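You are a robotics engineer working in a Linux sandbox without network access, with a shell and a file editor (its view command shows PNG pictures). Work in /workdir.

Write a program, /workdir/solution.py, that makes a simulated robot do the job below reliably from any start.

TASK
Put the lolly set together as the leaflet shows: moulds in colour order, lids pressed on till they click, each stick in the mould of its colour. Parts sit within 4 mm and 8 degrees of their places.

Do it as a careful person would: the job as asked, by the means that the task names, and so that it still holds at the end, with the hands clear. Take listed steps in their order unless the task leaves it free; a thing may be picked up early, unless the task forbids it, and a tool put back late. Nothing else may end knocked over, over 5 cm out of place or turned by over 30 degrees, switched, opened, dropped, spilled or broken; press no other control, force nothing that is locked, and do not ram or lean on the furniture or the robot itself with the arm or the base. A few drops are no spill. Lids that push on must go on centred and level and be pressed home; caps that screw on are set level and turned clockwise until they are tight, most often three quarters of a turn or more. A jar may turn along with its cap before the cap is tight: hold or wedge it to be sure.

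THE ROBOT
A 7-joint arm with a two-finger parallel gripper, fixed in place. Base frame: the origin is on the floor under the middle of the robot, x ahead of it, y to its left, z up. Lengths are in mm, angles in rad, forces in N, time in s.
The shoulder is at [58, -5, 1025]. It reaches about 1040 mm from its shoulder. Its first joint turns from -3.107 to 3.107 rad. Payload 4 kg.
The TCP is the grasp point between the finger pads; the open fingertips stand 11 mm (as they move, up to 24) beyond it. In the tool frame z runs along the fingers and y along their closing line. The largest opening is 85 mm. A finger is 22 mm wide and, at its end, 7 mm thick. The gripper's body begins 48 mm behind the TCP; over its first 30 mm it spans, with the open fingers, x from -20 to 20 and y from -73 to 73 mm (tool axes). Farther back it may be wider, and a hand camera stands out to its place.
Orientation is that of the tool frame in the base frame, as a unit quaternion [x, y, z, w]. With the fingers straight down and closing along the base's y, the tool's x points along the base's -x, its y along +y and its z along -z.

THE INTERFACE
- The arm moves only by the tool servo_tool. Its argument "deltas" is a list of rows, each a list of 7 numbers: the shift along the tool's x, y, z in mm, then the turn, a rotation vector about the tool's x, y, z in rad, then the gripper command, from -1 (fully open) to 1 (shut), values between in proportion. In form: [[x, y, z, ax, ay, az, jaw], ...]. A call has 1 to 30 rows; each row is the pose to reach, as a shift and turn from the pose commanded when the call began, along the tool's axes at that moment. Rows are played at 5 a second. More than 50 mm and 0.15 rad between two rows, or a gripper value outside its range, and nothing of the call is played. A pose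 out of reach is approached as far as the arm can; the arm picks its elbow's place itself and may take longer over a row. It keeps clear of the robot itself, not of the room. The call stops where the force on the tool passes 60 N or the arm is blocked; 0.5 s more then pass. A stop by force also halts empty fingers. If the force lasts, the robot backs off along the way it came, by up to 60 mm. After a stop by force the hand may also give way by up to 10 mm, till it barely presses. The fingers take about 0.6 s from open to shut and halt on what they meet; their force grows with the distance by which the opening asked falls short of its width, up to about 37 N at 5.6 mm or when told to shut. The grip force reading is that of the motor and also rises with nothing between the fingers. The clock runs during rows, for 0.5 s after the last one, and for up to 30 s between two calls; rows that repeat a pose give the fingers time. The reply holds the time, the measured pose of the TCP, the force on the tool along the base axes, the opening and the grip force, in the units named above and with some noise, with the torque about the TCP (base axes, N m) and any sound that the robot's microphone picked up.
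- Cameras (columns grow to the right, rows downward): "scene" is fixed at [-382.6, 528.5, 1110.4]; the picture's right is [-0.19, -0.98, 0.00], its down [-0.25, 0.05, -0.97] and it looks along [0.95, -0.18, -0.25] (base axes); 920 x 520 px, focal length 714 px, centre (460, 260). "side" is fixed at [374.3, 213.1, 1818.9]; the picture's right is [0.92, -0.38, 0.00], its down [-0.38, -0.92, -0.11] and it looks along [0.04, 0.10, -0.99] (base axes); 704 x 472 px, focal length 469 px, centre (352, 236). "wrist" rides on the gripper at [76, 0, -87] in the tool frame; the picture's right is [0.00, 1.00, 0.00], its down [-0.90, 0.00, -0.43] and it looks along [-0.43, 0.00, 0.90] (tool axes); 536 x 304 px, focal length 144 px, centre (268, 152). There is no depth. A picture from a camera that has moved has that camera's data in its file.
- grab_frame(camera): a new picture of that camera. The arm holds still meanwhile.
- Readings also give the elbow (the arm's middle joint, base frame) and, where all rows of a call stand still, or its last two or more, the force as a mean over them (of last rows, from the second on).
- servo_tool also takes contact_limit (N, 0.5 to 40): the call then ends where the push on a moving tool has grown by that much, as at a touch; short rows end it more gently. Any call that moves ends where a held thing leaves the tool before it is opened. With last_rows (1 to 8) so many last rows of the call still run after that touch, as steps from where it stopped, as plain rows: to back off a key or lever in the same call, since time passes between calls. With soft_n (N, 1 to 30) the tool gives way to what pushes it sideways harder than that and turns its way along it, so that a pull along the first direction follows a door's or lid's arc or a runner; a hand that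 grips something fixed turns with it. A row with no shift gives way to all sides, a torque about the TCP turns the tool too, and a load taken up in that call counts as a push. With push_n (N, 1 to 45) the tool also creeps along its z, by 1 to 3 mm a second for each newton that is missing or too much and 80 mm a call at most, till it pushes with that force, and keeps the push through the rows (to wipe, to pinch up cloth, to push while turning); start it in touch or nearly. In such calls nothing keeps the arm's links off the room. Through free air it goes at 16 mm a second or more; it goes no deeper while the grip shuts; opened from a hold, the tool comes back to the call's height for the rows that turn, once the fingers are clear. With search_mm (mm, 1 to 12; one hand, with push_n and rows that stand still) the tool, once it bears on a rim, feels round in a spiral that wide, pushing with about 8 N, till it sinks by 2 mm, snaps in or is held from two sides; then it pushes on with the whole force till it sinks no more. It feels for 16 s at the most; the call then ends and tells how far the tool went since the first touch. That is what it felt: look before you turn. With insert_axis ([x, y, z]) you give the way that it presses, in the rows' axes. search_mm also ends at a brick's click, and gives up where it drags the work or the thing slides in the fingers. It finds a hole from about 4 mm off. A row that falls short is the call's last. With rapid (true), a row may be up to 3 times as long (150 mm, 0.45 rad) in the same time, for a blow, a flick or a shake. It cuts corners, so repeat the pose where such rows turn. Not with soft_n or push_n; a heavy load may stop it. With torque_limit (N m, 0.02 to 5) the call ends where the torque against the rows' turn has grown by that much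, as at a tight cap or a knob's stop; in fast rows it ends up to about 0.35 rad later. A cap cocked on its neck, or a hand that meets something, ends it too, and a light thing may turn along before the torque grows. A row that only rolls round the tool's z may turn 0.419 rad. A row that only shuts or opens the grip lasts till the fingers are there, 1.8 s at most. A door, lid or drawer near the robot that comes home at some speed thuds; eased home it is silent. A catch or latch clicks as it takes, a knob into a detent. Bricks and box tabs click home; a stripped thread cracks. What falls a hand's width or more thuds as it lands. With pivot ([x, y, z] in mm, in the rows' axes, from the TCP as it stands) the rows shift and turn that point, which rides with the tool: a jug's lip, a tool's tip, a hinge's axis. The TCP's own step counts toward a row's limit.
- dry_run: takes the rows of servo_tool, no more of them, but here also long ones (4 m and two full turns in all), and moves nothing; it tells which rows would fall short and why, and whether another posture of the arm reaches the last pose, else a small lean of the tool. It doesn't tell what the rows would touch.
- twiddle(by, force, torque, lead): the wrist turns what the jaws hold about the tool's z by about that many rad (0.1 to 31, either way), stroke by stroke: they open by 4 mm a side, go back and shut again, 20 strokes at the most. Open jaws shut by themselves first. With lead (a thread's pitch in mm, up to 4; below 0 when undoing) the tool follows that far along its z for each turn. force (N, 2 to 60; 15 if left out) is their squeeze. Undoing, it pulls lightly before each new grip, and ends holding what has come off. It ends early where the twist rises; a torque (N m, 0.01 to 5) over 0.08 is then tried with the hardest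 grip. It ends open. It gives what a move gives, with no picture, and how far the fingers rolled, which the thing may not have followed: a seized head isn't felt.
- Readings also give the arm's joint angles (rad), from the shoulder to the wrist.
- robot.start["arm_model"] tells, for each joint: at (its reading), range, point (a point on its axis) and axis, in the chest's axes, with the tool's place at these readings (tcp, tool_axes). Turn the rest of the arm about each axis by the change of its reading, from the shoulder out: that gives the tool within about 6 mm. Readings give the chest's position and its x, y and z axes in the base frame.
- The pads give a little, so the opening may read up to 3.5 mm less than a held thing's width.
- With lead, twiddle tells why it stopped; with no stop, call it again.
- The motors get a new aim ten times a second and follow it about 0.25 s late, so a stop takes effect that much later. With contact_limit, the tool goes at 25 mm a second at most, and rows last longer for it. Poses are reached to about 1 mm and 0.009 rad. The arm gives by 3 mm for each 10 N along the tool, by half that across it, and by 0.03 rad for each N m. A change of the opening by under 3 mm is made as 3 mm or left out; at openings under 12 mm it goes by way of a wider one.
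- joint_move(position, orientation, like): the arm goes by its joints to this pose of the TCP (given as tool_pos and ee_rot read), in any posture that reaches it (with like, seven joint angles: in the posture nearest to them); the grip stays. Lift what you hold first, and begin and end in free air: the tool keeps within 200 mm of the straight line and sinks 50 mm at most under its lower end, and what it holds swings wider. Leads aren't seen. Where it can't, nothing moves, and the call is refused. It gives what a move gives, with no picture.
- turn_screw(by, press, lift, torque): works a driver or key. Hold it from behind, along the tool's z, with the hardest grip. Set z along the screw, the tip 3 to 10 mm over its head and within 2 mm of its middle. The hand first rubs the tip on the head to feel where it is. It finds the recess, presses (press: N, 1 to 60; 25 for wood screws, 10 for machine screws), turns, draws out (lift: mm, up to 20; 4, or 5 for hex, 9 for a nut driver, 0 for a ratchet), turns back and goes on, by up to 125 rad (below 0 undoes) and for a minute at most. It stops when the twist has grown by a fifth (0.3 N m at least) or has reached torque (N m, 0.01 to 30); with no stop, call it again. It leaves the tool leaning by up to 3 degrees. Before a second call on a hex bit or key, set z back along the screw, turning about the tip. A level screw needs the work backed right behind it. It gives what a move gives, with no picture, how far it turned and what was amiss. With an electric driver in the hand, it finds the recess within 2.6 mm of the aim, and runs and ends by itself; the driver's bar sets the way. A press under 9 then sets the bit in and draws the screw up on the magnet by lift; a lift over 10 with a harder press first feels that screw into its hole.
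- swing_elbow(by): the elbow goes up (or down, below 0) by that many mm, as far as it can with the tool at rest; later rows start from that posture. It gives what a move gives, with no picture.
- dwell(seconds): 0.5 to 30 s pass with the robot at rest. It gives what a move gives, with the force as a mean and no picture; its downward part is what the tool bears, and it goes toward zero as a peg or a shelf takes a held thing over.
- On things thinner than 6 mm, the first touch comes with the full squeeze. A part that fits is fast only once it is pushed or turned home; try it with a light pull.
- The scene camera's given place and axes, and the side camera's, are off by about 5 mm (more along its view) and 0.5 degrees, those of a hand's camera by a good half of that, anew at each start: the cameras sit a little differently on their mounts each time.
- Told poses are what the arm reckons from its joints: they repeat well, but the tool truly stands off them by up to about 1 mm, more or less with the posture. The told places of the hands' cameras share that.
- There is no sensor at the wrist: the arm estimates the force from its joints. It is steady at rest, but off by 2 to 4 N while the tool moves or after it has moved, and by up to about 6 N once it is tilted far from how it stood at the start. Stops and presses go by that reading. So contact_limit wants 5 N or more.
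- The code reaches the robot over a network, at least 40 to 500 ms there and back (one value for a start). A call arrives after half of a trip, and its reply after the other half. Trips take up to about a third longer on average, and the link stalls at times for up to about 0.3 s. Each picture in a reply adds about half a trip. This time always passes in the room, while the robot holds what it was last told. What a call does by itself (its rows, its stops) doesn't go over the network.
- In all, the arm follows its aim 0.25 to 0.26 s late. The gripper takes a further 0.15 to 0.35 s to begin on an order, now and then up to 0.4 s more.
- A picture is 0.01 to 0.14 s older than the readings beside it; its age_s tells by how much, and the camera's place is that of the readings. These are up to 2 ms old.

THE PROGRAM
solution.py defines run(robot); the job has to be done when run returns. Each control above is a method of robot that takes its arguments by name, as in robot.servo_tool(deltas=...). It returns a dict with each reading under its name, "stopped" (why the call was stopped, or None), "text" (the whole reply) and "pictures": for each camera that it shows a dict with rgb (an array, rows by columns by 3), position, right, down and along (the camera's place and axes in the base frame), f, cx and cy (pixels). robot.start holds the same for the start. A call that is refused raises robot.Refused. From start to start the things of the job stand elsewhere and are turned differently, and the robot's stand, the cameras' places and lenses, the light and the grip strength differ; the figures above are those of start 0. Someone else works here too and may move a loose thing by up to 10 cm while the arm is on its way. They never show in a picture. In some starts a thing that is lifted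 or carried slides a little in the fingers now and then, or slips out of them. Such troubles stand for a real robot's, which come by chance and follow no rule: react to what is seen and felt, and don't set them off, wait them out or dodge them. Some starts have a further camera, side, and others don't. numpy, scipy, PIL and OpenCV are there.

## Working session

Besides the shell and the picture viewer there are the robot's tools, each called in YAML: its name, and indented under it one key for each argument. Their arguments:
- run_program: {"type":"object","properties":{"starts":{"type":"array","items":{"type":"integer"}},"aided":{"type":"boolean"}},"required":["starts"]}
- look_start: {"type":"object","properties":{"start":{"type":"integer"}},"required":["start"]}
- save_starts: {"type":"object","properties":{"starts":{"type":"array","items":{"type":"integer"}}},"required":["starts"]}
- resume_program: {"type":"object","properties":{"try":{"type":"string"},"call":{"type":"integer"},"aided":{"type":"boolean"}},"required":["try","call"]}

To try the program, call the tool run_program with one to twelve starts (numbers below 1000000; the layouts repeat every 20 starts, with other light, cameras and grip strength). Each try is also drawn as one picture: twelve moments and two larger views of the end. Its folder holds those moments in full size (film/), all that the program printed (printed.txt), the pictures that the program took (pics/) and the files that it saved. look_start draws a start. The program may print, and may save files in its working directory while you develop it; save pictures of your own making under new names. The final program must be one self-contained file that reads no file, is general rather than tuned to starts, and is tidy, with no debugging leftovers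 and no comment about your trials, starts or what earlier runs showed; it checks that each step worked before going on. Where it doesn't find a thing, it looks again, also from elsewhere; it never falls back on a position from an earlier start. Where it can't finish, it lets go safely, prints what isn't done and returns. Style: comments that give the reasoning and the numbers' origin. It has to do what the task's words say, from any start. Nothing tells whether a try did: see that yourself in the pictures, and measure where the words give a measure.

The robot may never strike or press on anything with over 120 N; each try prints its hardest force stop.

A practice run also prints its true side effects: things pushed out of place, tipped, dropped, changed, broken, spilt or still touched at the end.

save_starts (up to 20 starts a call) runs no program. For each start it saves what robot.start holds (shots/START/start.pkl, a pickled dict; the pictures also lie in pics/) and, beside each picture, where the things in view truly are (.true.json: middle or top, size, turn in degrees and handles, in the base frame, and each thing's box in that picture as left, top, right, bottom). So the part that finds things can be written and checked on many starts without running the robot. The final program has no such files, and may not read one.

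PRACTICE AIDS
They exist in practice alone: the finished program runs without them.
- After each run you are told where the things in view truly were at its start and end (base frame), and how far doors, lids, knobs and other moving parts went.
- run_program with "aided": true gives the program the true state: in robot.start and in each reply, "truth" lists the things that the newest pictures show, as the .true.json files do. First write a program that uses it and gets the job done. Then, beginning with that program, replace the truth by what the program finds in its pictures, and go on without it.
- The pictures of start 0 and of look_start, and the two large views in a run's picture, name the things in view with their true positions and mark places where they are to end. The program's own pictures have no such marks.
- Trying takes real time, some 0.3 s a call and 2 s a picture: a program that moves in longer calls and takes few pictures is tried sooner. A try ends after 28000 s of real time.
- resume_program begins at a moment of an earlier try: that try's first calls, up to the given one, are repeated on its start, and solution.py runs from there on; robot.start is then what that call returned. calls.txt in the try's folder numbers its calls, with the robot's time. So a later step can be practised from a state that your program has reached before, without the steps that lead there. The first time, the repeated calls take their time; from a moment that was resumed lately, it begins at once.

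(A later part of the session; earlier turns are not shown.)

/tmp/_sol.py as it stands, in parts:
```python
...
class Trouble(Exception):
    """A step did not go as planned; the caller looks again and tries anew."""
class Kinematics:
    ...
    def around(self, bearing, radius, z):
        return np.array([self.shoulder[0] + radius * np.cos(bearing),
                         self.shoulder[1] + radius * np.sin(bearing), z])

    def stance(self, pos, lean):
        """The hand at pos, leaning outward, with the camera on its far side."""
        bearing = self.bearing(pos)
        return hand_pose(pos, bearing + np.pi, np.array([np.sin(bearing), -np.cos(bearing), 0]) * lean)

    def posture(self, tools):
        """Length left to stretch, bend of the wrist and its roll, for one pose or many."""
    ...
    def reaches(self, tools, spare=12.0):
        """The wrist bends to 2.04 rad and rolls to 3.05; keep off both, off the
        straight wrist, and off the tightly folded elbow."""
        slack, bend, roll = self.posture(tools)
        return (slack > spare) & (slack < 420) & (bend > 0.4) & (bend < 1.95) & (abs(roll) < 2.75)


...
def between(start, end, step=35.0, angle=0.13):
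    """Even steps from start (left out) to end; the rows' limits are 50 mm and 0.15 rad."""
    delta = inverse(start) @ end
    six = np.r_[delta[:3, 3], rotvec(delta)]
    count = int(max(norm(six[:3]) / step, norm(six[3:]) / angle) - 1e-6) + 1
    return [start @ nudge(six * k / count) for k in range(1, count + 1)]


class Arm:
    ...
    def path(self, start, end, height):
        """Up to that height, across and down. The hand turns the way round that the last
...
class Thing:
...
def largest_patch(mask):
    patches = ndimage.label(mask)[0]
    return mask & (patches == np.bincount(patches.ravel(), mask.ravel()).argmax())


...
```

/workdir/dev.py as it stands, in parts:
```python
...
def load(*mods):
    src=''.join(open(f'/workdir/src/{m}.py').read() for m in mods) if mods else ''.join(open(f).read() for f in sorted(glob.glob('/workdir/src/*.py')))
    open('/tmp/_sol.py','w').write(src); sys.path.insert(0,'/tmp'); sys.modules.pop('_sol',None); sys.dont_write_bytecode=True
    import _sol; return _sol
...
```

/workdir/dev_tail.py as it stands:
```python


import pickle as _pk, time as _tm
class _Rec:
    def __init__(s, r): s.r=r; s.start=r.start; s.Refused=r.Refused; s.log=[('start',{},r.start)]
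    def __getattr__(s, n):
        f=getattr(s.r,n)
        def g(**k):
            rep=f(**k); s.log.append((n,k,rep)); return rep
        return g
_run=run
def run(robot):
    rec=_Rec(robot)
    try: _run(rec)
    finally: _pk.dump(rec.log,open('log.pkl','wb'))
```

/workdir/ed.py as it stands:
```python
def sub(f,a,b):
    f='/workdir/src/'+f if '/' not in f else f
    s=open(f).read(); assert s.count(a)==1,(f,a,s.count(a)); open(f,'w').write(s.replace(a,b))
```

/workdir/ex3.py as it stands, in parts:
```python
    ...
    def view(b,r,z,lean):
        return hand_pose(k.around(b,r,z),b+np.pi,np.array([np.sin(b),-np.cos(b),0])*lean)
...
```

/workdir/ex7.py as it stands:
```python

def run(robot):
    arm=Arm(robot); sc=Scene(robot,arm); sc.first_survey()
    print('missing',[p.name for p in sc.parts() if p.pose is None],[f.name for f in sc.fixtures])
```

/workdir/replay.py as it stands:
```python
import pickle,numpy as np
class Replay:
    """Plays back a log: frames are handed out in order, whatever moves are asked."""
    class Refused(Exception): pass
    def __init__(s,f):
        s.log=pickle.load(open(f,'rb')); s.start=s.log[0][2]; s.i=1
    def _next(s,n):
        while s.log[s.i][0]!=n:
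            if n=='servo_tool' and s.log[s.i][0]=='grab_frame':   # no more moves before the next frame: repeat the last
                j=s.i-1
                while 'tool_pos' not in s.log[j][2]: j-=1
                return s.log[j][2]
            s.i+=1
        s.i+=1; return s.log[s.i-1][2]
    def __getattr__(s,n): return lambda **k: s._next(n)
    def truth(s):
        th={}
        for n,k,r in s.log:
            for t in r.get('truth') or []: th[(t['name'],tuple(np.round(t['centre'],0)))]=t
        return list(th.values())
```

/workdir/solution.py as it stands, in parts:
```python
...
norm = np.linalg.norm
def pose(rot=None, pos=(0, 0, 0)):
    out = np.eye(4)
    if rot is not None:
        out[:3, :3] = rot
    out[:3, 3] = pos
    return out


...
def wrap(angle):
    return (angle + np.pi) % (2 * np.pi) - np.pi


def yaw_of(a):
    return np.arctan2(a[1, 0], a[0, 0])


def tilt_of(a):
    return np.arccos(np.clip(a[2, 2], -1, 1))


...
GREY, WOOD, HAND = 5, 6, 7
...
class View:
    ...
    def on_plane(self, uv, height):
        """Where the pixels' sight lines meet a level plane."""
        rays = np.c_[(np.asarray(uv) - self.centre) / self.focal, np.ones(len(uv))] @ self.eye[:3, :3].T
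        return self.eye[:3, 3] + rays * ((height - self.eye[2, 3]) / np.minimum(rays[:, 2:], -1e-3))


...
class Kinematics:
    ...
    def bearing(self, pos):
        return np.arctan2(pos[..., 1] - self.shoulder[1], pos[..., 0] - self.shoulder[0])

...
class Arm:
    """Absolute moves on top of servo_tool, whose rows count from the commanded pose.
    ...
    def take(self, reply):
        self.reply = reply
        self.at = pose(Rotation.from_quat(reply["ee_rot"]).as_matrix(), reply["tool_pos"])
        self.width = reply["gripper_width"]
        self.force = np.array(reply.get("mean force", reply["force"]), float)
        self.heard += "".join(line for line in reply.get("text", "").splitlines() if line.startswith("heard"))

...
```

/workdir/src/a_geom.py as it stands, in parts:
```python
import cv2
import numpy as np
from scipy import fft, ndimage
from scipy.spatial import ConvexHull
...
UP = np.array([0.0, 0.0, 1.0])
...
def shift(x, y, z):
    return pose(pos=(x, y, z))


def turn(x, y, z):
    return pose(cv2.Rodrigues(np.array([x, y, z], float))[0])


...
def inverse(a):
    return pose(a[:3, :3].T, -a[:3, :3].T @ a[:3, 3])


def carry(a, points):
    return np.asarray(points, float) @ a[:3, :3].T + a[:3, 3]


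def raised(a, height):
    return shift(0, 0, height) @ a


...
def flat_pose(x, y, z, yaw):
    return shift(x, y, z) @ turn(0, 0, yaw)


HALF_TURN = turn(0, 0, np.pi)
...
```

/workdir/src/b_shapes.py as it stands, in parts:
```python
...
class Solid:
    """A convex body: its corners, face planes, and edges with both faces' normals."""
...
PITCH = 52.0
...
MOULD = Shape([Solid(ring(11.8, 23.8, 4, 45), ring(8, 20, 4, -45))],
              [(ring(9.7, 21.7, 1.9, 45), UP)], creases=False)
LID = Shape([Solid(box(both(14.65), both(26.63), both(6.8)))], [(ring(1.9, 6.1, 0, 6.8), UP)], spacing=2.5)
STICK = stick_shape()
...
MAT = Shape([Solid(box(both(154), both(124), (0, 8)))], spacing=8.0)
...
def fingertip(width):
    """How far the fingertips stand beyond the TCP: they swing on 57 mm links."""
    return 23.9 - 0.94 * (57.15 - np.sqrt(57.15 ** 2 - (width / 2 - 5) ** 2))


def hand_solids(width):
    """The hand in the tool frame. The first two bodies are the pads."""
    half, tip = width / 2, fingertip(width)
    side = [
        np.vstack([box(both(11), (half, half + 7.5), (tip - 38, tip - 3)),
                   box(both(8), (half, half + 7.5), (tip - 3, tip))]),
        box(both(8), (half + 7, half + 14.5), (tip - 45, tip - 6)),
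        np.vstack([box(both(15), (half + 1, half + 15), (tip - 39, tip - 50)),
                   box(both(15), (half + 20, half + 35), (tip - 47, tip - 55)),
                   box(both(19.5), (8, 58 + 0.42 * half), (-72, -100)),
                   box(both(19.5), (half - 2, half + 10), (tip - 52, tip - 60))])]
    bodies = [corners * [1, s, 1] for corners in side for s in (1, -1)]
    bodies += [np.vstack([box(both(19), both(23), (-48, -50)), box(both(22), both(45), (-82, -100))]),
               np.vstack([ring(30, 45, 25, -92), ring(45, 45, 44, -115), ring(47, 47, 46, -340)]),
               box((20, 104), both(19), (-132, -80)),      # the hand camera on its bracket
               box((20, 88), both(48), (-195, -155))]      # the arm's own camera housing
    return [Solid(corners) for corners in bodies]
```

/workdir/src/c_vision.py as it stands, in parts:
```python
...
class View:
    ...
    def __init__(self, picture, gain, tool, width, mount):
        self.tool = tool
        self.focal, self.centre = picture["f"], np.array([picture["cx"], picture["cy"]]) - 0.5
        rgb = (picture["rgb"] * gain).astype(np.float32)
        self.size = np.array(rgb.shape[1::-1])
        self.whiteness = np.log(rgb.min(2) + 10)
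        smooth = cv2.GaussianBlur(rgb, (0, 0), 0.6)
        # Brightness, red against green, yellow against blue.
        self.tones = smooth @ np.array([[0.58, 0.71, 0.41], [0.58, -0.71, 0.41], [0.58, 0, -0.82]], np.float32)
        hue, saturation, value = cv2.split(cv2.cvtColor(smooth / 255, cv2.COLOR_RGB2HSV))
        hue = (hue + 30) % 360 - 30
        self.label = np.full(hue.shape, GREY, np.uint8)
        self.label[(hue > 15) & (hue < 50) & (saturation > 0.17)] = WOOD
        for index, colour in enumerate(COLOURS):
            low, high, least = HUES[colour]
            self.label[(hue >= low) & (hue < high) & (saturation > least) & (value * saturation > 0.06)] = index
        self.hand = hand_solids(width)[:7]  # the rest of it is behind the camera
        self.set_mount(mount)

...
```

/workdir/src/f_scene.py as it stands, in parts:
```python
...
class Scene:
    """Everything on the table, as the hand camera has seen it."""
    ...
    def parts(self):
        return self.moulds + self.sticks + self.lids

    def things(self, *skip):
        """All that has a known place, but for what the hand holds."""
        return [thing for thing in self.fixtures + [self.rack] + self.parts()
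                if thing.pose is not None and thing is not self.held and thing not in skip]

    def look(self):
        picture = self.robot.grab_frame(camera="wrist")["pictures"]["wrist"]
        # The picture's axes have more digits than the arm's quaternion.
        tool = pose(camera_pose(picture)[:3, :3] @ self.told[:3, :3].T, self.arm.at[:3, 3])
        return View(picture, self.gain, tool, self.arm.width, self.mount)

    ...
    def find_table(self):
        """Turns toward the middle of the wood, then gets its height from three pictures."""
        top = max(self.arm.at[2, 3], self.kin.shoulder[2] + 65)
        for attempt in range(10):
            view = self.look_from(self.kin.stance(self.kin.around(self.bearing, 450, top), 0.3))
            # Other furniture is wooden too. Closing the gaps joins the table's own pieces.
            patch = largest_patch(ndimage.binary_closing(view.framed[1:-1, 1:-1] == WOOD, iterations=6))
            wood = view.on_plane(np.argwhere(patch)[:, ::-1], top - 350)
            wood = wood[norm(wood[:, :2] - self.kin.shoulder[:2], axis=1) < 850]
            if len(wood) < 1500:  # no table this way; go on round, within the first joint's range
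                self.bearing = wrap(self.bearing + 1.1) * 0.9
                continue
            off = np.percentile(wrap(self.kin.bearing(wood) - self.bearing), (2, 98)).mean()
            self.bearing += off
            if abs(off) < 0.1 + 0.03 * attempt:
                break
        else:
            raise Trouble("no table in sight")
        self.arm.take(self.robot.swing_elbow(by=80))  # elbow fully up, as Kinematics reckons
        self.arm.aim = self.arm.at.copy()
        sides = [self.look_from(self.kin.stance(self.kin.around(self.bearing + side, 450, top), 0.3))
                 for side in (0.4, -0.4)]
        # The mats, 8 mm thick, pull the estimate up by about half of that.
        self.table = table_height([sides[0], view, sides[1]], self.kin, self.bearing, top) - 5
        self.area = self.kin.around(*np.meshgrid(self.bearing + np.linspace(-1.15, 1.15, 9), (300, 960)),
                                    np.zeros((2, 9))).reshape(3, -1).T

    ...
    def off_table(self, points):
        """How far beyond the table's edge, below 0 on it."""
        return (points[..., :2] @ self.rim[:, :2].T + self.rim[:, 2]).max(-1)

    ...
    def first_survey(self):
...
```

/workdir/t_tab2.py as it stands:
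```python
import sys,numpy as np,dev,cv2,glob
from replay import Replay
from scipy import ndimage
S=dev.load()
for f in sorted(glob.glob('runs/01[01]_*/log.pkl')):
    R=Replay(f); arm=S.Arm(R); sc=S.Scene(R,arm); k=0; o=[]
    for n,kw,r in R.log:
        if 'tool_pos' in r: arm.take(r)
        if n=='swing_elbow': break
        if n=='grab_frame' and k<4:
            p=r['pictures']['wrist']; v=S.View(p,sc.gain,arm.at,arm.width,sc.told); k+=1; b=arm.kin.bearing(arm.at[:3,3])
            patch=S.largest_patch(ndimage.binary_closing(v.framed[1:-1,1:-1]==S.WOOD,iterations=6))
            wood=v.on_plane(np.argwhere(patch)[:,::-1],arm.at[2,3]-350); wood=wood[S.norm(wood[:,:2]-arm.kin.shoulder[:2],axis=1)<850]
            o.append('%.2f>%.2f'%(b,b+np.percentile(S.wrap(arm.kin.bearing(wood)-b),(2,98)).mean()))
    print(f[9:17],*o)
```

```bash
cd /workdir; python3 - <<'EOF'
from ed import sub
sub('f_scene.py','''            # Other furniture is wooden too. Closing the gaps joins the table's own pieces.
            patch = largest_patch(ndimage.binary_closing(view.framed[1:-1, 1:-1] == WOOD, iterations=6))
            wood = view.on_plane(np.argwhere(patch)[:, ::-1], top - 350)
''','''            # Other furniture is wooden too, but farther off than the table's own patches lie apart.
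            wood = ndimage.binary_opening(view.framed[1:-1, 1:-1] == WOOD)
            wood &= largest_patch(ndimage.binary_dilation(wood, iterations=20))
            wood = view.on_plane(np.argwhere(wood)[:, ::-1], top - 350)
''')
sub('/workdir/t_tab2.py','patch=S.largest_patch(ndimage.binary_closing(v.framed[1:-1,1:-1]==S.WOOD,iterations=6))','patch=ndimage.binary_opening(v.framed[1:-1,1:-1]==S.WOOD); patch&=S.largest_patch(ndimage.binary_dilation(patch,iterations=20))')
EOF
python3 t_tab2.py | tr '\n' ';'; cat src/*.py ex7.py dev_tail.py > solution.py;  export OMP_NUM_THREADS=1 OPENBLAS_NUM_THREADS=1
cat > t_survey.py <<'EOF'
import sys,time,numpy as np,dev,pickle,os
from replay import Replay
S=dev.load()
def ev(f):
    R=Replay(f); t0=time.process_time()
    arm=S.Arm(R); sc=S.Scene(R,arm)
    ft=sc.find_table
    def find_table():   # replay the recorded rounds whatever they were
        i=[k for k,(n,_,_) in enumerate(R.log) if n=='swing_elbow'][0]
        R.i=i-2; arm.take(R.log[i-2][2]); arm.aim=arm.at.copy(); sc.bearing=arm.kin.bearing(arm.at[:3,3])
        look=sc.look_from; o=np.percentile; b=sc.bearing
        nxt=arm.kin.bearing(np.array(R.log[i+1][2]['tool_pos']))-0.4
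        S.np.percentile=lambda *a:np.zeros(1)
        try: ft()
        finally: S.np.percentile=o
    sc.find_table=find_table
    sc.first_survey()
    T=R.truth(); out=f'{f[5:16]} cpu {time.process_time()-t0:.0f}s'
    tr=[t for t in T if 'rack' in t['name']][0]
    off=sc.rack.pose[:3,3]-tr['centre']
    out+=f" rack off {off.round(1)} yaw {np.degrees(S.wrap(S.yaw_of(sc.rack.pose)-np.radians(tr['yaw']))):.1f}"
    for group,key in ((sc.moulds,'mould'),(sc.sticks,'stick'),(sc.lids,'lid')):
        ds=[];ys=[];ts=[]
        for p in group:
            if p.pose is None: out+=' MISSING'; continue
            c=[t for t in T if key in t['name'] and (key=='lid' or p.name.split()[0] in t['name'])]
            t=min(c,key=lambda t:np.linalg.norm(p.pose[:3,3]-t['centre']))
            ds.append(np.linalg.norm(p.pose[:3,3]-t['centre']-off))
            ys.append(abs(np.degrees(S.wrap(2*(S.yaw_of(p.pose)-np.radians(t['yaw'])))/2))*(t['tilt']<60)); ts.append(abs(np.degrees(S.tilt_of(p.pose))-t['tilt']))
        out+=f" {key} {max(ds):.1f} y{max(ys):.0f} t{max(ts):.0f}"
    out+=f' fix {len(sc.fixtures)}'
    n=int(f.split('start')[1].split('/')[0])
    os.makedirs('scenes',exist_ok=True)
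    pickle.dump(dict(start={k:v for k,v in R.start.items() if k!='pictures'},things=[(t.name,t.pose) for t in [sc.rack]+sc.parts()],fixtures=[(t.name,t.pose) for t in sc.fixtures],slots=sc.slots,table=sc.table,rim=sc.rim,bearing=sc.bearing),open(f'scenes/{n}.pkl','wb'))
    return out
if __name__=='__main__':
    from multiprocessing import Pool
    for o in Pool(2).imap(ev,sys.argv[1:]): print(o,flush=True)
EOF
python3 t_survey.py runs/010_start*/log.pkl runs/011_start{0,1,3,4,11,13,15,18,19}/log.pkl
```

```text
start10/ 0.69>0.70;start12/ 0.95>0.82 0.82>0.82;start16/ 0.42>0.51 0.56>0.55 0.80>0.56;start2/l 1.44>0.83 0.83>0.71;start5/l 0.08>0.57 0.58>0.72 0.73>0.72;start7/l 1.00>0.76 0.76>0.75;start8/l -0.27>0.43 0.43>0.53 0.59>0.58 0.82>0.59;start9/l 0.28>0.46 0.46>0.49;start0/l 0.40>0.69 0.71>0.70;start1/l -0.46>0.21 0.21>0.46 0.46>0.51;start11/ 0.15>0.56 0.56>0.66 0.70>0.69;start13/ 1.51>0.82 0.82>0.75;start14/ 1.27>0.66 0.66>0.59 0.90>0.60 0.62>0.59;start15/ 0.12>0.64 0.64>0.70;start17/ 1.36>0.78 0.78>0.60 0.93>0.61 0.63>0.56;start18/ 0.61>0.52 0.82>0.56;start19/ 0.08>0.55 0.55>0.64 0.69>0.64 0.91>0.65;start3/l 1.27>0.77 0.77>0.68;start4/l 1.06>0.53 0.56>0.49 0.78>0.50 0.94>0.51;start6/l 0.72>0.63 0.94>0.64 0.64>0.62 0.91>0.64;010_start10 cpu 23s rack off [0.3 0.4 0.5] yaw -0.2 mould 1.7 y1 t1 stick 1.8 y2 t1 lid 1.7 y1 t0 fix 5
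010_start12 cpu 23s rack off [1.1 1.  0.3] yaw -0.2 mould 1.3 y1 t0 stick 0.9 y3 t1 lid 1.1 y1 t1 fix 5
010_start16 cpu 24s rack off [0.  0.9 0.4] yaw 0.6 mould 1.8 y0 t1 stick 1.2 y0 t1 lid 1.3 y1 t0 fix 5
010_start2/ cpu 24s rack off [-1.2 -0.2 -0.9] yaw -0.4 mould 1.3 y1 t0 stick 1.3 y2 t1 lid 1.4 y0 t0 fix 5
010_start5/ cpu 23s rack off [ 0.  -0.1  0.1] yaw -0.4 mould 1.5 y1 t0 stick 1.4 y1 t1 lid 1.2 y0 t0 fix 5
010_start7/ cpu 26s rack off [-0.5  0.   0. ] yaw 0.2 mould 3.8 y1 t1 stick 1.2 y4 t1 lid 1.4 y1 t0 fix 5
010_start8/ cpu 29s rack off [ 0.   1.2 -0. ] yaw -0.1 mould 1.4 y1 t0 stick 1.3 y1 t1 lid 1.0 y1 t0 fix 5
010_start9/ cpu 26s rack off [ 0.2  0.1 -0.3] yaw 0.3 mould 1.5 y1 t0 stick 1.1 y1 t1 lid 0.9 y1 t1 fix 5
011_start0/ cpu 33s rack off [-0.5  1.1 -0.2] yaw 0.2 mould 1.8 y3 t0 stick 1.9 y4 t1 lid 1.7 y0 t0 fix 5
011_start1/ cpu 30s rack off [-0.6 -1.  -0. ] yaw -0.4 mould 1.2 y2 t0 stick 1.2 y1 t1 lid 1.7 y1 t1 fix 5
011_start3/ cpu 30s rack off [ 0.4 -0.4  0.1] yaw 0.5 mould 1.0 y1 t0 stick 1.2 y1 t1 lid 0.8 y1 t0 fix 5
011_start4/ cpu 29s rack off [-0.8  0.8 -0.1] yaw 0.4 mould 1.0 y1 t0 stick 1.9 y0 t1 lid 1.4 y1 t0 fix 5
011_start11 cpu 29s rack off [-0.5  0.1 -0. ] yaw -0.2 mould 1.0 y1 t0 stick 1.5 y2 t1 lid 1.1 y1 t0 fix 5
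011_start13 cpu 26s rack off [0.5 0.4 0. ] yaw 0.4 mould 1.5 y1 t0 stick 0.8 y1 t1 lid 1.0 y0 t0 fix 5
011_start15 cpu 32s rack off [-0.  -0.2 -0.4] yaw 0.3 mould 1.0 y1 t0 stick 1.0 y1 t1 lid 0.8 y1 t1 fix 5
011_start18 cpu 28s rack off [-0.6  0.2  0.5] yaw -0.5 mould 1.2 y1 t0 stick 1.2 y2 t1 lid 1.2 y1 t1 fix 5
011_start19 cpu 24s rack off [-1.8  0.2 -0.3] yaw 0.2 mould 1.5 y1 t1 stick 1.0 y1 t1 lid 1.9 y1 t1 fix 5
```

run_program:
  starts: [6,14,17]
  aided: true

```text
start 6: the program ran to its end; ended at 58 s after 31 calls; force stops 0; side effects: none; picture: runs/012_start6/film.png
truly, at the start (base frame, mm): lolly rack middle [517.0, 348.0, 773.0], turned 78.0 degrees; red lolly mould middle [253.0, 421.0, 793.0], turned 41.0 degrees; red lolly stick middle [714.0, 188.0, 800.0], turned -45.0 degrees; orange lolly mould middle [374.0, 555.0, 793.0], turned -95.0 degrees; orange lolly stick middle [814.0, 88.0, 800.0], turned -45.0 degrees; yellow lolly mould middle [457.0, 455.0, 756.0], turned -19.0 degrees; yellow lolly stick middle [681.0, 221.0, 800.0], turned -45.0 degrees; green lolly mould middle [130.0, 580.0, 785.0], turned 104.0 degrees; green lolly stick middle [782.0, 120.0, 800.0], turned -45.0 degrees; blue lolly mould middle [188.0, 486.0, 793.0], turned 147.0 degrees; blue lolly stick middle [748.0, 155.0, 800.0], turned -45.0 degrees; drip lid middle [693.0, 285.0, 753.0], turned 130.0 degrees; drip lid middle [637.0, 109.0, 755.0], turned -45.0 degrees; drip lid middle [663.0, 44.0, 755.0], turned -70.0 degrees; drip lid middle [581.0, 63.0, 755.0], turned 9.0 degrees; drip lid middle [701.0, -45.0, 755.0], turned 71.0 degrees
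truly, at the end (base frame, mm): lolly rack middle [517.0, 348.0, 773.0], turned 78.0 degrees; red lolly mould middle [253.0, 421.0, 793.0], turned 41.0 degrees; red lolly stick middle [714.0, 188.0, 800.0], turned -45.0 degrees; orange lolly mould middle [374.0, 555.0, 793.0], turned -95.0 degrees; orange lolly stick middle [814.0, 88.0, 800.0], turned -45.0 degrees; yellow lolly mould middle [457.0, 455.0, 756.0], turned -19.0 degrees; yellow lolly stick middle [681.0, 221.0, 800.0], turned -45.0 degrees; green lolly mould middle [130.0, 580.0, 785.0], turned 104.0 degrees; green lolly stick middle [782.0, 120.0, 800.0], turned -45.0 degrees; blue lolly mould middle [188.0, 486.0, 793.0], turned 147.0 degrees; blue lolly stick middle [748.0, 155.0, 800.0], turned -45.0 degrees; drip lid middle [693.0, 285.0, 753.0], turned 130.0 degrees; drip lid middle [637.0, 109.0, 755.0], turned -45.0 degrees; drip lid middle [663.0, 44.0, 755.0], turned -70.0 degrees; drip lid middle [581.0, 63.0, 755.0], turned 9.0 degrees; drip lid middle [701.0, -45.0, 755.0], turned 71.0 degrees
missing [] ['leaflet', 'mat', 'mat', 'holder', 'block']

start 14: the program ran to its end; ended at 56 s after 33 calls; force stops 0; side effects: none; picture: runs/012_start14/film.png
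truly, at the start (base frame, mm): lolly rack middle [509.0, 258.0, 773.0], turned -101.0 degrees; red lolly mould middle [180.0, 559.0, 785.0], turned -103.0 degrees; red lolly stick middle [714.0, 117.0, 800.0], turned -45.0 degrees; orange lolly mould middle [447.0, 495.0, 793.0], turned 109.0 degrees; orange lolly stick middle [814.0, 17.0, 800.0], turned -45.0 degrees; yellow lolly mould middle [311.0, 322.0, 793.0], turned -49.0 degrees; yellow lolly stick middle [681.0, 150.0, 800.0], turned -45.0 degrees; green lolly mould middle [311.0, 566.0, 793.0], turned 45.0 degrees; green lolly stick middle [782.0, 49.0, 800.0], turned -45.0 degrees; blue lolly mould middle [390.0, 458.0, 793.0], turned -42.0 degrees; blue lolly stick middle [748.0, 84.0, 800.0], turned -45.0 degrees; drip lid middle [532.0, 34.0, 751.0], turned -179.0 degrees; drip lid middle [603.0, -22.0, 755.0], turned 82.0 degrees; drip lid middle [721.0, -49.0, 755.0], turned -37.0 degrees; drip lid middle [776.0, -77.0, 753.0], turned -50.0 degrees; drip lid middle [798.0, 107.0, 755.0], turned -130.0 degrees
truly, at the end (base frame, mm): lolly rack middle [509.0, 258.0, 773.0], turned -101.0 degrees; red lolly mould middle [180.0, 559.0, 785.0], turned -103.0 degrees; red lolly stick middle [714.0, 117.0, 800.0], turned -45.0 degrees; orange lolly mould middle [447.0, 495.0, 793.0], turned 109.0 degrees; orange lolly stick middle [814.0, 17.0, 800.0], turned -45.0 degrees; yellow lolly mould middle [311.0, 322.0, 793.0], turned -49.0 degrees; yellow lolly stick middle [681.0, 150.0, 800.0], turned -45.0 degrees; green lolly mould middle [311.0, 566.0, 793.0], turned 45.0 degrees; green lolly stick middle [782.0, 49.0, 800.0], turned -45.0 degrees; blue lolly mould middle [390.0, 458.0, 793.0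], turned -42.0 degrees; blue lolly stick middle [748.0, 84.0, 800.0], turned -45.0 degrees; drip lid middle [532.0, 34.0, 751.0], turned -179.0 degrees; drip lid middle [603.0, -22.0, 755.0], turned 82.0 degrees; drip lid middle [721.0, -49.0, 755.0], turned -37.0 degrees; drip lid middle [776.0, -77.0, 753.0], turned -50.0 degrees; drip lid middle [798.0, 107.0, 755.0], turned -130.0 degrees
missing [] ['leaflet', 'mat', 'mat', 'holder', 'block']

start 17: the program ran to its end; ended at 58 s after 35 calls; force stops 0; side effects: none; picture: runs/012_start17/film.png
truly, at the start (base frame, mm): lolly rack middle [447.0, 274.0, 773.0], turned -148.0 degrees; red lolly mould middle [312.0, 448.0, 793.0], turned 31.0 degrees; red lolly stick middle [643.0, 127.0, 800.0], turned -46.0 degrees; orange lolly mould middle [358.0, 485.0, 793.0], turned 60.0 degrees; orange lolly stick middle [741.0, 25.0, 800.0], turned -46.0 degrees; yellow lolly mould middle [277.0, 239.0, 751.0], turned 115.0 degrees; yellow lolly stick middle [611.0, 160.0, 800.0], turned -46.0 degrees; green lolly mould middle [192.0, 391.0, 793.0], turned -90.0 degrees; green lolly stick middle [710.0, 58.0, 800.0], turned -46.0 degrees; blue lolly mould middle [92.0, 464.0, 793.0], turned 4.0 degrees; blue lolly stick middle [676.0, 93.0, 800.0], turned -46.0 degrees; drip lid middle [456.0, 32.0, 754.0], turned -90.0 degrees; drip lid middle [634.0, -71.0, 755.0], turned 35.0 degrees; drip lid middle [540.0, -57.0, 754.0], turned 10.0 degrees; drip lid middle [661.0, 36.0, 755.0], turned 34.0 degrees; drip lid middle [589.0, -112.0, 753.0], turned 21.0 degrees
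truly, at the end (base frame, mm): lolly rack middle [447.0, 274.0, 773.0], turned -148.0 degrees; red lolly mould middle [312.0, 448.0, 793.0], turned 31.0 degrees; red lolly stick middle [643.0, 127.0, 800.0], turned -46.0 degrees; orange lolly mould middle [358.0, 485.0, 793.0], turned 60.0 degrees; orange lolly stick middle [741.0, 25.0, 800.0], turned -46.0 degrees; yellow lolly mould middle [277.0, 239.0, 751.0], turned 115.0 degrees; yellow lolly stick middle [611.0, 160.0, 800.0], turned -46.0 degrees; green lolly mould middle [192.0, 391.0, 793.0], turned -90.0 degrees; green lolly stick middle [710.0, 58.0, 800.0], turned -46.0 degrees; blue lolly mould middle [92.0, 464.0, 793.0], turned 4.0 degrees; blue lolly stick middle [676.0, 93.0, 800.0], turned -46.0 degrees; drip lid middle [456.0, 32.0, 754.0], turned -90.0 degrees; drip lid middle [634.0, -71.0, 755.0], turned 35.0 degrees; drip lid middle [540.0, -57.0, 754.0], turned 10.0 degrees; drip lid middle [661.0, 36.0, 755.0], turned 34.0 degrees; drip lid middle [589.0, -112.0, 753.0], turned 21.0 degrees
missing [] ['leaflet', 'mat', 'mat', 'holder', 'block']
```

```bash
cd /workdir; python3 - <<'EOF'
from ed import sub
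sub('a_geom.py','''import cv2
import numpy as np
''','''from collections import namedtuple
from functools import lru_cache
from itertools import product

import cv2
import numpy as np
''')
sub('b_shapes.py','''def hand_solids(width):
''','''@lru_cache(maxsize=None)
def hand_solids(width):
''')
sub('c_vision.py','self.hand = hand_solids(width)[:7]','self.hand = hand_solids(round(width * 2) / 2)[:7]')
EOF
cat > src/g_plan.py <<'EOF'


# ----------------------------------------------------------------------------
# Choosing grips, places and ways
# ----------------------------------------------------------------------------

# How each kind of part is handled.
#   seat      height of its middle over the rack's middle, once it is home
#   entry     how far above that it first meets the hole, mould or slot
#   lean      the most that the hand may lean there; lids need a straight push
#   axis      the better closing line: 0 across its thin way, 1 across its wide way
#   points    (height on its axis, reach of the fingertips beyond that) of the grips
#   rests     turns about its wide way in which it lies or stands by itself
Kind = namedtuple("Kind", "seat entry lean axis points rests")
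KINDS = {
    MOULD: Kind(23.0, 55.0, 1.1, 1, [*product((33, 25), (10, 6, 2, -2)), (0, 7), (-25, 7)], (0, 1.53, -1.53)),
    LID: Kind(67.3, 7.5, 0.5, 1, [(0, depth) for depth in (4.5, 3, 1.5, 0, -1.5)], (0, np.pi / 2, -np.pi / 2)),
    STICK: Kind(66.0, 60.0, 0.95, 0, [(36, 10), *product((40, 28), (3, 0, -3))], (np.pi / 2, -np.pi / 2)),
}
HOVER = 14.0  # a part waits this far above its entry

# A place to put a part. `index` is the hole of the rack, or None for a rest on the way.
Target = namedtuple("Target", "pose entry index worth")
Move = namedtuple("Move", "score part grip opening target release")


@lru_cache(maxsize=None)
def section(shape, axis):
    """Points 2 mm apart on the plane between the pads, and the body's thickness at each."""
    body = shape.solids[0]
    spans = [[0.0] if k == axis else np.arange(body.low[k] + 1, body.high[k], 2) for k in range(3)]
    points = np.array(list(product(*spans)))
    points = points[body.distance(points) < 0]
    faces = body.planes[body.planes[:, axis] > 0.1]
    return points, -2 * ((points @ faces[:, :3].T + faces[:, 3]) / faces[:, axis]).max(1)


class Grip:
    """`hold` is the tool's pose in the part's frame; the pads close along the part's `axis`."""

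    def __init__(self, shape, axis, hold):
        self.axis, self.hold = axis, hold
        points, thickness = section(shape, axis)
        x, _, z = carry(inverse(hold), points).T
        tip = fingertip(thickness.max())
        under = (abs(x) < 10) & (z < tip) & (z > tip - 38)
        self.area = 4.0 * under.sum()
        self.width = round(thickness[under].max() if under.any() else thickness.max())


@lru_cache(maxsize=None)
def grips_of(shape):
    """Both closing lines, the camera on either side, the fingers from all round."""
    grips = []
    angles = np.radians([8, 16, 24, 33, 45, 58, 74, 90, 106, 122, 135, 150, 165])
    for axis, side, angle, (height, depth) in product((0, 1), (1, -1), [0, np.pi, *angles, *-angles],
                                                      KINDS[shape].points):
        closing = np.eye(3)[axis]
        fingers = carry(turn(*closing * angle), -UP)
        hold = pose(np.array([np.cross(side * closing, fingers), side * closing, fingers]).T, height * UP)
        grips.append(Grip(shape, axis, hold @ shift(0, 0, depth - fingertip(section(shape, axis)[1].max()))))
    return [grip for grip in grips if grip.area >= 70]


def backed_off(tool, distance):
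    """Out the way the open hand comes in: square to its closing line first, then straight up."""
    way = UP - tool[2, 1] * tool[:3, 1]
    return raised(shift(*way / norm(way) * min(distance, 20)) @ tool, max(distance - 20, 0))


def gap_to(cloud, tool, solids, most):
    """The least distance from bodies on the tool to the points, or `most` if it is more."""
    local = carry(inverse(tool), cloud)
    low, high = np.min([s.low for s in solids], 0), np.max([s.high for s in solids], 0)
    local = local[((local > low - most) & (local < high + most)).all(1)]
    for solid in solids:
        near = local[((local > solid.low - most) & (local < solid.high + most)).all(1)]
        if len(near):
            most = min(most, solid.distance(near).min())
    return most


class Planner:
    def __init__(self, scene):
        self.scene, self.kin = scene, scene.kin
        self.failed = []  # (part, tool pose) of grips and approaches that went wrong

    def cloud(self, *skip):
        """Points on everything that the hand could hit; mats count as floor."""
        return np.vstack([carry(thing.pose, thing.shape.skin)
                          for thing in self.scene.things(*skip) if thing.shape is not MAT])

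    def floor_gap(self, points):
        mats = [thing.distance(points) for thing in self.scene.fixtures if thing.shape is MAT]
        return np.min([points[..., 2] - self.scene.table, *mats], axis=0)

    def room(self, tool, grip, cloud):
        """(clearance, opening) for the hand to come or go at this pose. The cloud includes
        the part itself, so that a wide opening wins wherever the neighbours allow it."""
        cloud = cloud[norm(cloud - tool[:3, 3], axis=1) < 380]
        shut = hand_solids(grip.width)
        if self.floor_gap(carry(tool, np.vstack([s.corners for s in shut]))).min() < 2:
            return -1, None
        best, limit = (-1, None), gap_to(cloud, tool, shut[4:], 8.0)
        for spare in (18, 12, 8):
            gap, hand = limit, hand_solids(grip.width + spare)
            if min(gap, spare / 2) <= max(best[0], 2.5):
                break
            for distance in (0, 18, 45):
                gap = gap_to(cloud, backed_off(tool, distance), hand, gap) if gap > 2.5 else gap
            if gap > max(best[0], 2.5) and self.floor_gap(carry(tool, np.vstack([s.corners for s in hand]))).min() > 2:
                best = gap, grip.width + spare
        return best

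    def comfort(self, part, tools, rise, most_lean):
        """A score for each tool pose that needs no look at the neighbours; -inf if the
        arm can't go there and straight up from there."""
        lean = np.arccos(np.clip(-tools[:, 2, 2], -1, 1))
        able = self.kin.reaches(tools) & self.kin.reaches(raised(tools, rise))
        able &= (lean < most_lean) & (abs(tools[:, 2, 1]) < 0.6)
        slack, _, roll = self.kin.posture(raised(tools, rise))
        score = -lean / most_lean - 0.05 * abs(roll) - 0.02 * np.maximum(35 - slack, 0)
        for other, tool in self.failed:
            if other is part:
                score -= 1.5 * (abs(tools - tool) < [0.25, 0.25, 0.25, 25]).all((1, 2))
        return np.where(able, score, -np.inf)

    def best(self, places, targets, grip=None):
        """The best Move of one of the (part, pose) pairs to one of the targets, or None.
        With a grip, the part is in the hand already."""
        shape, held = places[0][0].shape, grip is not None
        kind, grips = KINDS[shape], [grip] if held else grips_of(shape)
        holds = np.array([g.hold for g in grips])
        firmness = np.array([1.5 * min(g.area / 280, 1) + 0.4 * (g.axis == kind.axis) for g in grips])
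        picks = np.array([np.zeros(1) if held else self.comfort(part, place @ holds, 45, 1.45)
                          for part, place in places])
        puts = np.array([target.worth + self.comfort(places[0][0], target.pose @ holds, target.entry + HOVER,
                                                     1.5 if target.index is None else kind.lean) for target in targets])
        scores = picks[:, None] + puts + firmness

        @lru_cache(maxsize=None)
        def surroundings(p, t):
            part, place = places[p]
            return np.vstack([self.cloud(part), carry(place if t is None else targets[t].pose, shape.skin)])

        @lru_cache(maxsize=None)
        def room(p, t, g):
            place = places[p][1] if t is None else targets[t].pose
            return self.room(place @ holds[g], grips[g], surroundings(p, t))

        # Clearances are dear, and add 4 at the most: stop when that can't help the rest.
        best = None
        for flat in np.argsort(-scores, axis=None):
            p, t, g = np.unravel_index(flat, scores.shape)
            if scores[p, t, g] + 4 <= (best.score + 0.05 if best else -np.inf):
                break
            gap_in, opening = (8, None) if held else room(p, None, g)
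            gap_out, release = room(p, t, g) if gap_in > 0 else (-1, None)
            score = scores[p, t, g] + 0.3 * gap_in + 0.2 * gap_out
            if gap_out > 0 and (best is None or score > best.score):
                best = Move(score, places[p][0], grips[g], opening, targets[t], release)
        return best

    def goals(self, shape, index):
        """The part's place in the set; it fits either way round."""
        place = self.scene.seat(shape, index)
        return [Target(place @ way, KINDS[shape].entry, index, 0.0) for way in (np.eye(4), HALF_TURN)]

    def rests(self, part):
        """Places to put a part down and take it anew: three open spots within easy reach,
        level under all of it, and for a stick the block's empty slots."""
        scene = self.scene
        spots = np.array([self.kin.around(scene.bearing + side, radius, scene.table)
                          for side in np.arange(-0.9, 0.9, 0.04) for radius in range(400, 720, 20)])
        free = np.min([-scene.off_table(spots)] + [
            abs(thing.distance(spots + 4 * UP) if thing.shape is not MAT else self.off_mat(thing, spots)) + 15 * (thing.shape is MAT)
            for thing in scene.things(part)], axis=0)
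        merit = np.minimum(free, 90) - 0.1 * abs(norm(spots[:, :2] - self.kin.shoulder[:2], axis=1) - 550)
        places = []
        for _ in range(3):
            spot, room = spots[merit.argmax()], free[merit.argmax()]
            merit[norm(spots - spot, axis=1) < 90] = -np.inf
            floor = scene.table + 8 * (self.floor_gap(spot + 4 * UP) < 0)
            for tilt, yaw in product(KINDS[part.shape].rests, np.arange(12) * np.pi / 6):
                place = flat_pose(*spot[:2], 0, yaw) @ turn(0, tilt, 0)
                corners = carry(place, part.shape.corners)
                if norm(corners[:, :2] - spot[:2], axis=1).max() + 10 < room:
                    places.append((raised(place, floor - corners[:, 2].min()), 8.0))
        if part.shape is STICK:
            places += [(slot @ way, 30.0) for slot in scene.slots for way in (np.eye(4), HALF_TURN)
                       if all(thing.distance(slot[:3, 3]) > 15 for thing in scene.things() if thing.shape in KINDS)]
        return places

    @staticmethod
    def off_mat(mat, points):
        return (abs(carry(inverse(mat.pose), points)[:, :2]) - MAT.hull.high[:2]).max(1)

    def detour(self, part, goals, grip=None):
        """A Move to a rest from which the goal can be reached, or else to one that is
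        nearer upright, for a part that has to be turned over in two steps."""
        targets = []
        for place, entry in self.rests(part):
            onward = self.best([(part, place)], goals)
            if onward or grip or tilt_of(place) < tilt_of(part.pose) - 0.15:
                targets.append(Target(place, entry, None, 10 + onward.score if onward else -3 * tilt_of(place)))
        return self.best([(part, part.pose)], targets, grip) if targets else None

    def route(self, arm, end, load, least_height):
        """The lowest way to `end` on which the hand and its load keep 15 mm off
        everything; only straight above its two ends may it be less."""
        start, cloud = arm.aim, self.cloud()
        solids = hand_solids(round(arm.width)) + load
        corners = np.vstack([s.corners for s in solids])
        lowest = max(start[2, 3], end[2, 3], least_height)
        for height in np.arange(lowest, max(lowest, self.scene.table + 400) + 1, 15):
            poses = arm.path(start, end, height)
            for tool in (p for a, b in zip([start] + poses, poses) for p in between(a, b, 14, 0.1)):
                aside = min(norm((tool - p)[:2, 3]) + 100 * norm((tool - p)[:3, :3], 2) for p in (start, end))
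                need = min(15, 0.5 * aside - 1)
                if self.floor_gap(carry(tool, corners)).min() < need or gap_to(cloud, tool, solids, 16.0) < need:
                    break
            else:
                return poses
        raise Trouble("there is no free way")
EOF
python3 - <<'EOF'
from ed import sub
sub('f_scene.py','''    def look(self):
''','''    def seat(self, shape, index):
        """Where a part of that shape belongs at that hole."""
        return self.rack.pose @ shift(PITCH * (index - 2), 0, KINDS[shape].seat)

    def look(self):
''')
EOF
cat > t_plan.py <<'EOF'
import sys,time,numpy as np,dev,pickle
S=dev.load()
class FakeRobot: pass
def scene(n):
    d=pickle.load(open(f'scenes/{n}.pkl','rb'))
    R=FakeRobot(); R.start=d['start']; arm=S.Arm(R)
    sc=S.Scene.__new__(S.Scene); sc.arm=arm; sc.kin=arm.kin; sc.held=None
    sc.rack=S.Thing('rack',S.RACK); sc.moulds=[S.Thing(c+' mould',S.MOULD,k) for k,c in enumerate(S.COLOURS)]
    sc.sticks=[S.Thing(c+' stick',S.STICK,k) for k,c in enumerate(S.COLOURS)]; sc.lids=[S.Thing('lid',S.LID) for c in S.COLOURS]
    for t,(n_,p) in zip([sc.rack]+sc.parts(),d['things']): t.pose=p
    sc.fixtures=[S.Thing(n_,getattr(S,n_.upper()),place=p) for n_,p in d['fixtures']]
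    sc.slots,sc.table,sc.rim,sc.bearing=d['slots'],d['table'],d['rim'],d['bearing']
    return sc
def lean(t): return np.degrees(np.arccos(-t[2,2]))
def one(n):
    sc=scene(n); P=S.Planner(sc); arm=sc.arm; out=f'{n}:'; t0=time.process_time()
    arm.aim=sc.kin.stance(sc.kin.around(sc.bearing,450,1020),0.3)
    def do(m):
        a=m.part.pose@m.grip.hold; b=m.target.pose@m.grip.hold; s=''
        arm.width=m.opening
        try:
            P.route(arm,S.backed_off(a,45),[],0); arm.aim=S.backed_off(a,45); arm.width=m.grip.width
            sc.held=m.part
            load=[S.Solid(S.carry(S.inverse(m.grip.hold),q.corners)) for q in m.part.shape.solids]
            r=P.route(arm,S.raised(b,m.target.entry+S.HOVER),load,0)
        except S.Trouble: s='NOWAY'
        sc.held=None; m.part.pose=m.target.pose; m.part.home=m.target.index is not None; arm.aim=S.backed_off(b,45)
        return f" {'xy'[m.grip.axis]}{lean(a):.0f}>{lean(b):.0f}{'' if m.opening-m.grip.width==18 else '!%d'%(m.opening-m.grip.width)}{'' if m.grip.area>150 else 'a%d'%m.grip.area}{s}"
    for group in (sc.moulds,sc.lids,sc.sticks):
        out+=' |'
        for k in range(5):
            for rep in range(3):
                parts=[p for p in group if not p.home] if group is sc.lids else [group[k]]
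                goals=P.goals(parts[0].shape,k)
                m=P.best([(p,p.pose) for p in parts],goals)
                if m: out+=do(m); break
                ms=[m for m in (P.detour(p,goals) for p in parts) if m]
                if not ms: out+=' FAIL'; break
                m=max(ms,key=lambda m:m.score); out+=' ['+do(m)+' t%.0f]'%np.degrees(S.tilt_of(m.target.pose))
    return out+f' {time.process_time()-t0:.0f}s'
if __name__=='__main__':
    from multiprocessing import Pool
    for o in Pool(2).imap(one,[int(a) for a in sys.argv[1:]] or range(20)): print(o,flush=True)
EOF
export OMP_NUM_THREADS=1 OPENBLAS_NUM_THREADS=1; python3 t_survey.py runs/012_start*/log.pkl; timeout 550 python3 t_plan.py
```

```text
012_start14 cpu 25s rack off [0.1 0.1 0.1] yaw -0.4 mould 0.8 y2 t0 stick 1.2 y1 t1 lid 1.0 y1 t1 fix 5
012_start17 cpu 26s rack off [ 0.3 -0.5 -0.4] yaw 0.1 mould 21.5 y1 t32 stick 1.6 y2 t1 lid 1.1 y0 t2 fix 5
012_start6/ cpu 20s rack off [0.1 1.9 0.1] yaw 0.4 mould 1.8 y2 t1 stick 1.3 y1 t1 lid 1.2 y0 t4 fix 5
0: | y16>16 y8>8 y0>0 y0>0 y0>0 | y8>8 y0>0 y0>0 y0>0 FAIL | y16>16 x24>24 x0>0 x16>16 x8>8 3s
1: | y0>0 y0>0 y0>0 y0>0 y0>0 | y13>0 y22>0 y0>0 x8>8 x0>0 | x0>0 x16>16 x0>0 x8>8 x8>8 2s
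2: | y0>0 y0>0 y0>0 y0>0 y0>0 | y0>0 y0>0 y0>0 y0>0 x8>8 | x0>0 x0>0 x0>0 x0>0 x0>0 2s
3: | y0>0 y0>0 y0>0 y0>0 y0>0 | y0>0 y0>0 y0>0 y0>0 y0>0 | x0>0 x0>0 x0>0 x0>0 x0>0 2s
4: | y0>0 y0>0 y0>0 y0>0 y0>0 | y0>0 y19>0 y0>0!12 y0>0 FAIL | x0>0 x33>33 x0>0 x24>24 x8>8 3s
5: | y8>8 y8>8 y0>0 y0>0 y0>0 | y0>0 y0>0 y0>0 y12>0 x0>0 | x0>0 x8>8 x0>0 x0>0 x0>0 2s
6: | y0>0 y0>0 [ y9>74 t0] y8>8 y0>0 y0>0 | y0>0 y0>0 y0>0 y0>0 y27>0 | x0>0 x16>16 x0>0 x16>16 x8>8 5s
7: | y0>0 y0>0 [ y13>74 t0] y0>0 y0>0 y0>0 | y0>0 y0>0 y0>0 y0>0 y0>0 | x0>0 x0>0 x0>0 x0>0 x0>0 4s
8: | y0>0 y0>0 y0>0 y0>0 y0>0 | y0>0 y0>0 y0>0 x0>0 FAIL | x0>0 x16>16 x0>0 x8>8 x8>8 3s
9: | y0>0 y0>0 y0>0 y0>0 y8>8 | y0>0 y12>0 y0>0 x8>8 x8>8 | x8>8 x33>33 x0>0 x24>24 x16>16 3s
10: | y0>0 y0>0 [ y14>74 t0] y0>0 y0>0 y0>0 | y0>0 y0>0 y0>0 y8>8 FAIL | x0>0 x8>8 x0>0 x0>0 x0>0 4s
11: | y0>0 y0>0 y0>0 y0>0 y0>0 | y0>0 y0>0 y0>0 y18>0 x0>0 | x0>0 x0>0 x0>0 x0>0 x0>0 2s
12: | y0>0 y0>0 y0>0 y16>16 y8>8 | y0>0 y0>0 y0>0 y0>0 y15>0 | x0>0 x0>0 x0>0 x0>0 x0>0 2s
13: | y0>0 y0>0 y0>0 y16>16 y8>8 | y0>0 y0>0 y0>0 y15>0 FAIL | x0>0 x16>16 x0>0 x8>8 y16>16 2s
14: | y0>0 x0>0 y0>0 y0>0 y0>0 | y0>0 y0>0 y0>16 y4>24 y8>8 | x0>0 x16>16 x0>0 x8>8 x8>8 2s
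15: | y8>8 y0>0 y0>0 y0>0 y0>0 | y0>0 y0>0 y16>0 y16>0 y0>0 | x8>8 x16>16 x8>8 x16>16 x16>16 2s
16: | y0>0 y0>0 [ y13>74 t0] y0>0 y0>0 y0>0 | y17>0 y0>0 y18>0 y20>0 y8>8!12 | x0>0 x16>16 x0>0 x8>8 x8>8 4s
17: | y0>0 y0>0 [ y33>2 t88] y72>16 y0>0 y0>0 | y0>0 y0>0 y13>0 y14>0 y17>24 | x0>0 x0>0 x0>0 x0>0 x0>0 3s
18: | y0>0 y0>0 y0>0 y0>0 y0>0 | y0>0 y0>0 y0>0 y0>0 y9>16 | x0>0 x8>8 x0>0 x0>0 x0>0 2s
19: | y0>0 y0>0 [ y3>2 t88] y72>16 y0>0 y0>0 | y0>0 y17>0 y8>8!12 y0>0 FAIL | x0>0 x16>16 x0>0 x16>16 y8>8 4s
```

```bash
cd /workdir; cat > t_p2.py <<'EOF'
from t_plan import *
for n in range(20):
    sc=scene(n); P=S.Planner(sc); B=[t for t in sc.fixtures if t.name=='block'][0].pose
    if B[0,0]<0: B=B@S.HALF_TURN
    for l in sc.lids:
        q=S.inverse(B)@l.pose
        if q[1,3]>0 or abs(q[1,3])<45:
            d=l.pose[:2,3]-sc.kin.shoulder[:2]
            G=S.grips_of(S.LID); H=np.array([g.hold for g in G]); ok=np.isfinite(P.comfort(l,l.pose@H,45,1.45))
            def feas(skip):
                c=P.cloud(*skip); return sum(P.room(l.pose@g.hold,g,c)[0]>0 for g,o in zip(G,ok) if o)
            others=[x for x in sc.lids if x is not l]
            f=feas(others); s=''
            if not f:
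                import itertools
                for k in (1,2,3):
                    r=[[x.name[0] for x in c] for c in itertools.combinations(sc.sticks,k) if feas(others+list(c))]
                    if r: s=str(r); break
            print(n,'s %.0f d %.0f z %.0f yaw %.0f tilt %.0f r %.0f radial %.0f'%(*q[:3,3],np.degrees(S.wrap(2*S.yaw_of(q))/2),np.degrees(S.tilt_of(q)),S.norm(d),np.degrees(np.arctan2(d[1],d[0])-S.yaw_of(B))),'grips',f,s)
EOF
python3 t_p2.py
```

```text
0 s -104 d 67 z 14 yaw 41 tilt 0 r 746 radial 72 grips 0 [['y']]
1 s -71 d 54 z 15 yaw 30 tilt 0 r 696 radial 59 grips 9 
1 s 78 d -45 z 16 yaw -81 tilt 0 r 710 radial 45 grips 41 
3 s -15 d -41 z 15 yaw -89 tilt 0 r 596 radial 66 grips 23 
4 s 74 d 48 z 16 yaw 89 tilt 0 r 805 radial 44 grips 0 [['o', 'g', 'b']]
6 s -130 d 54 z 13 yaw -5 tilt 27 r 695 radial 69 grips 54 
8 s 79 d 48 z 16 yaw -85 tilt 0 r 780 radial 50 grips 0 [['o', 'g']]
10 s 97 d 39 z 16 yaw 90 tilt 0 r 723 radial 54 grips 0 [['o', 'g']]
12 s 110 d 48 z 16 yaw 63 tilt 0 r 684 radial 62 grips 11 
13 s 138 d 17 z 12 yaw -2 tilt 19 r 782 radial 58 grips 0 [['o', 'g']]
14 s 19 d 52 z 16 yaw -85 tilt 0 r 746 radial 53 grips 4 
19 s 99 d 56 z 16 yaw 80 tilt 0 r 806 radial 54 grips 0 [['o', 'g']]
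```

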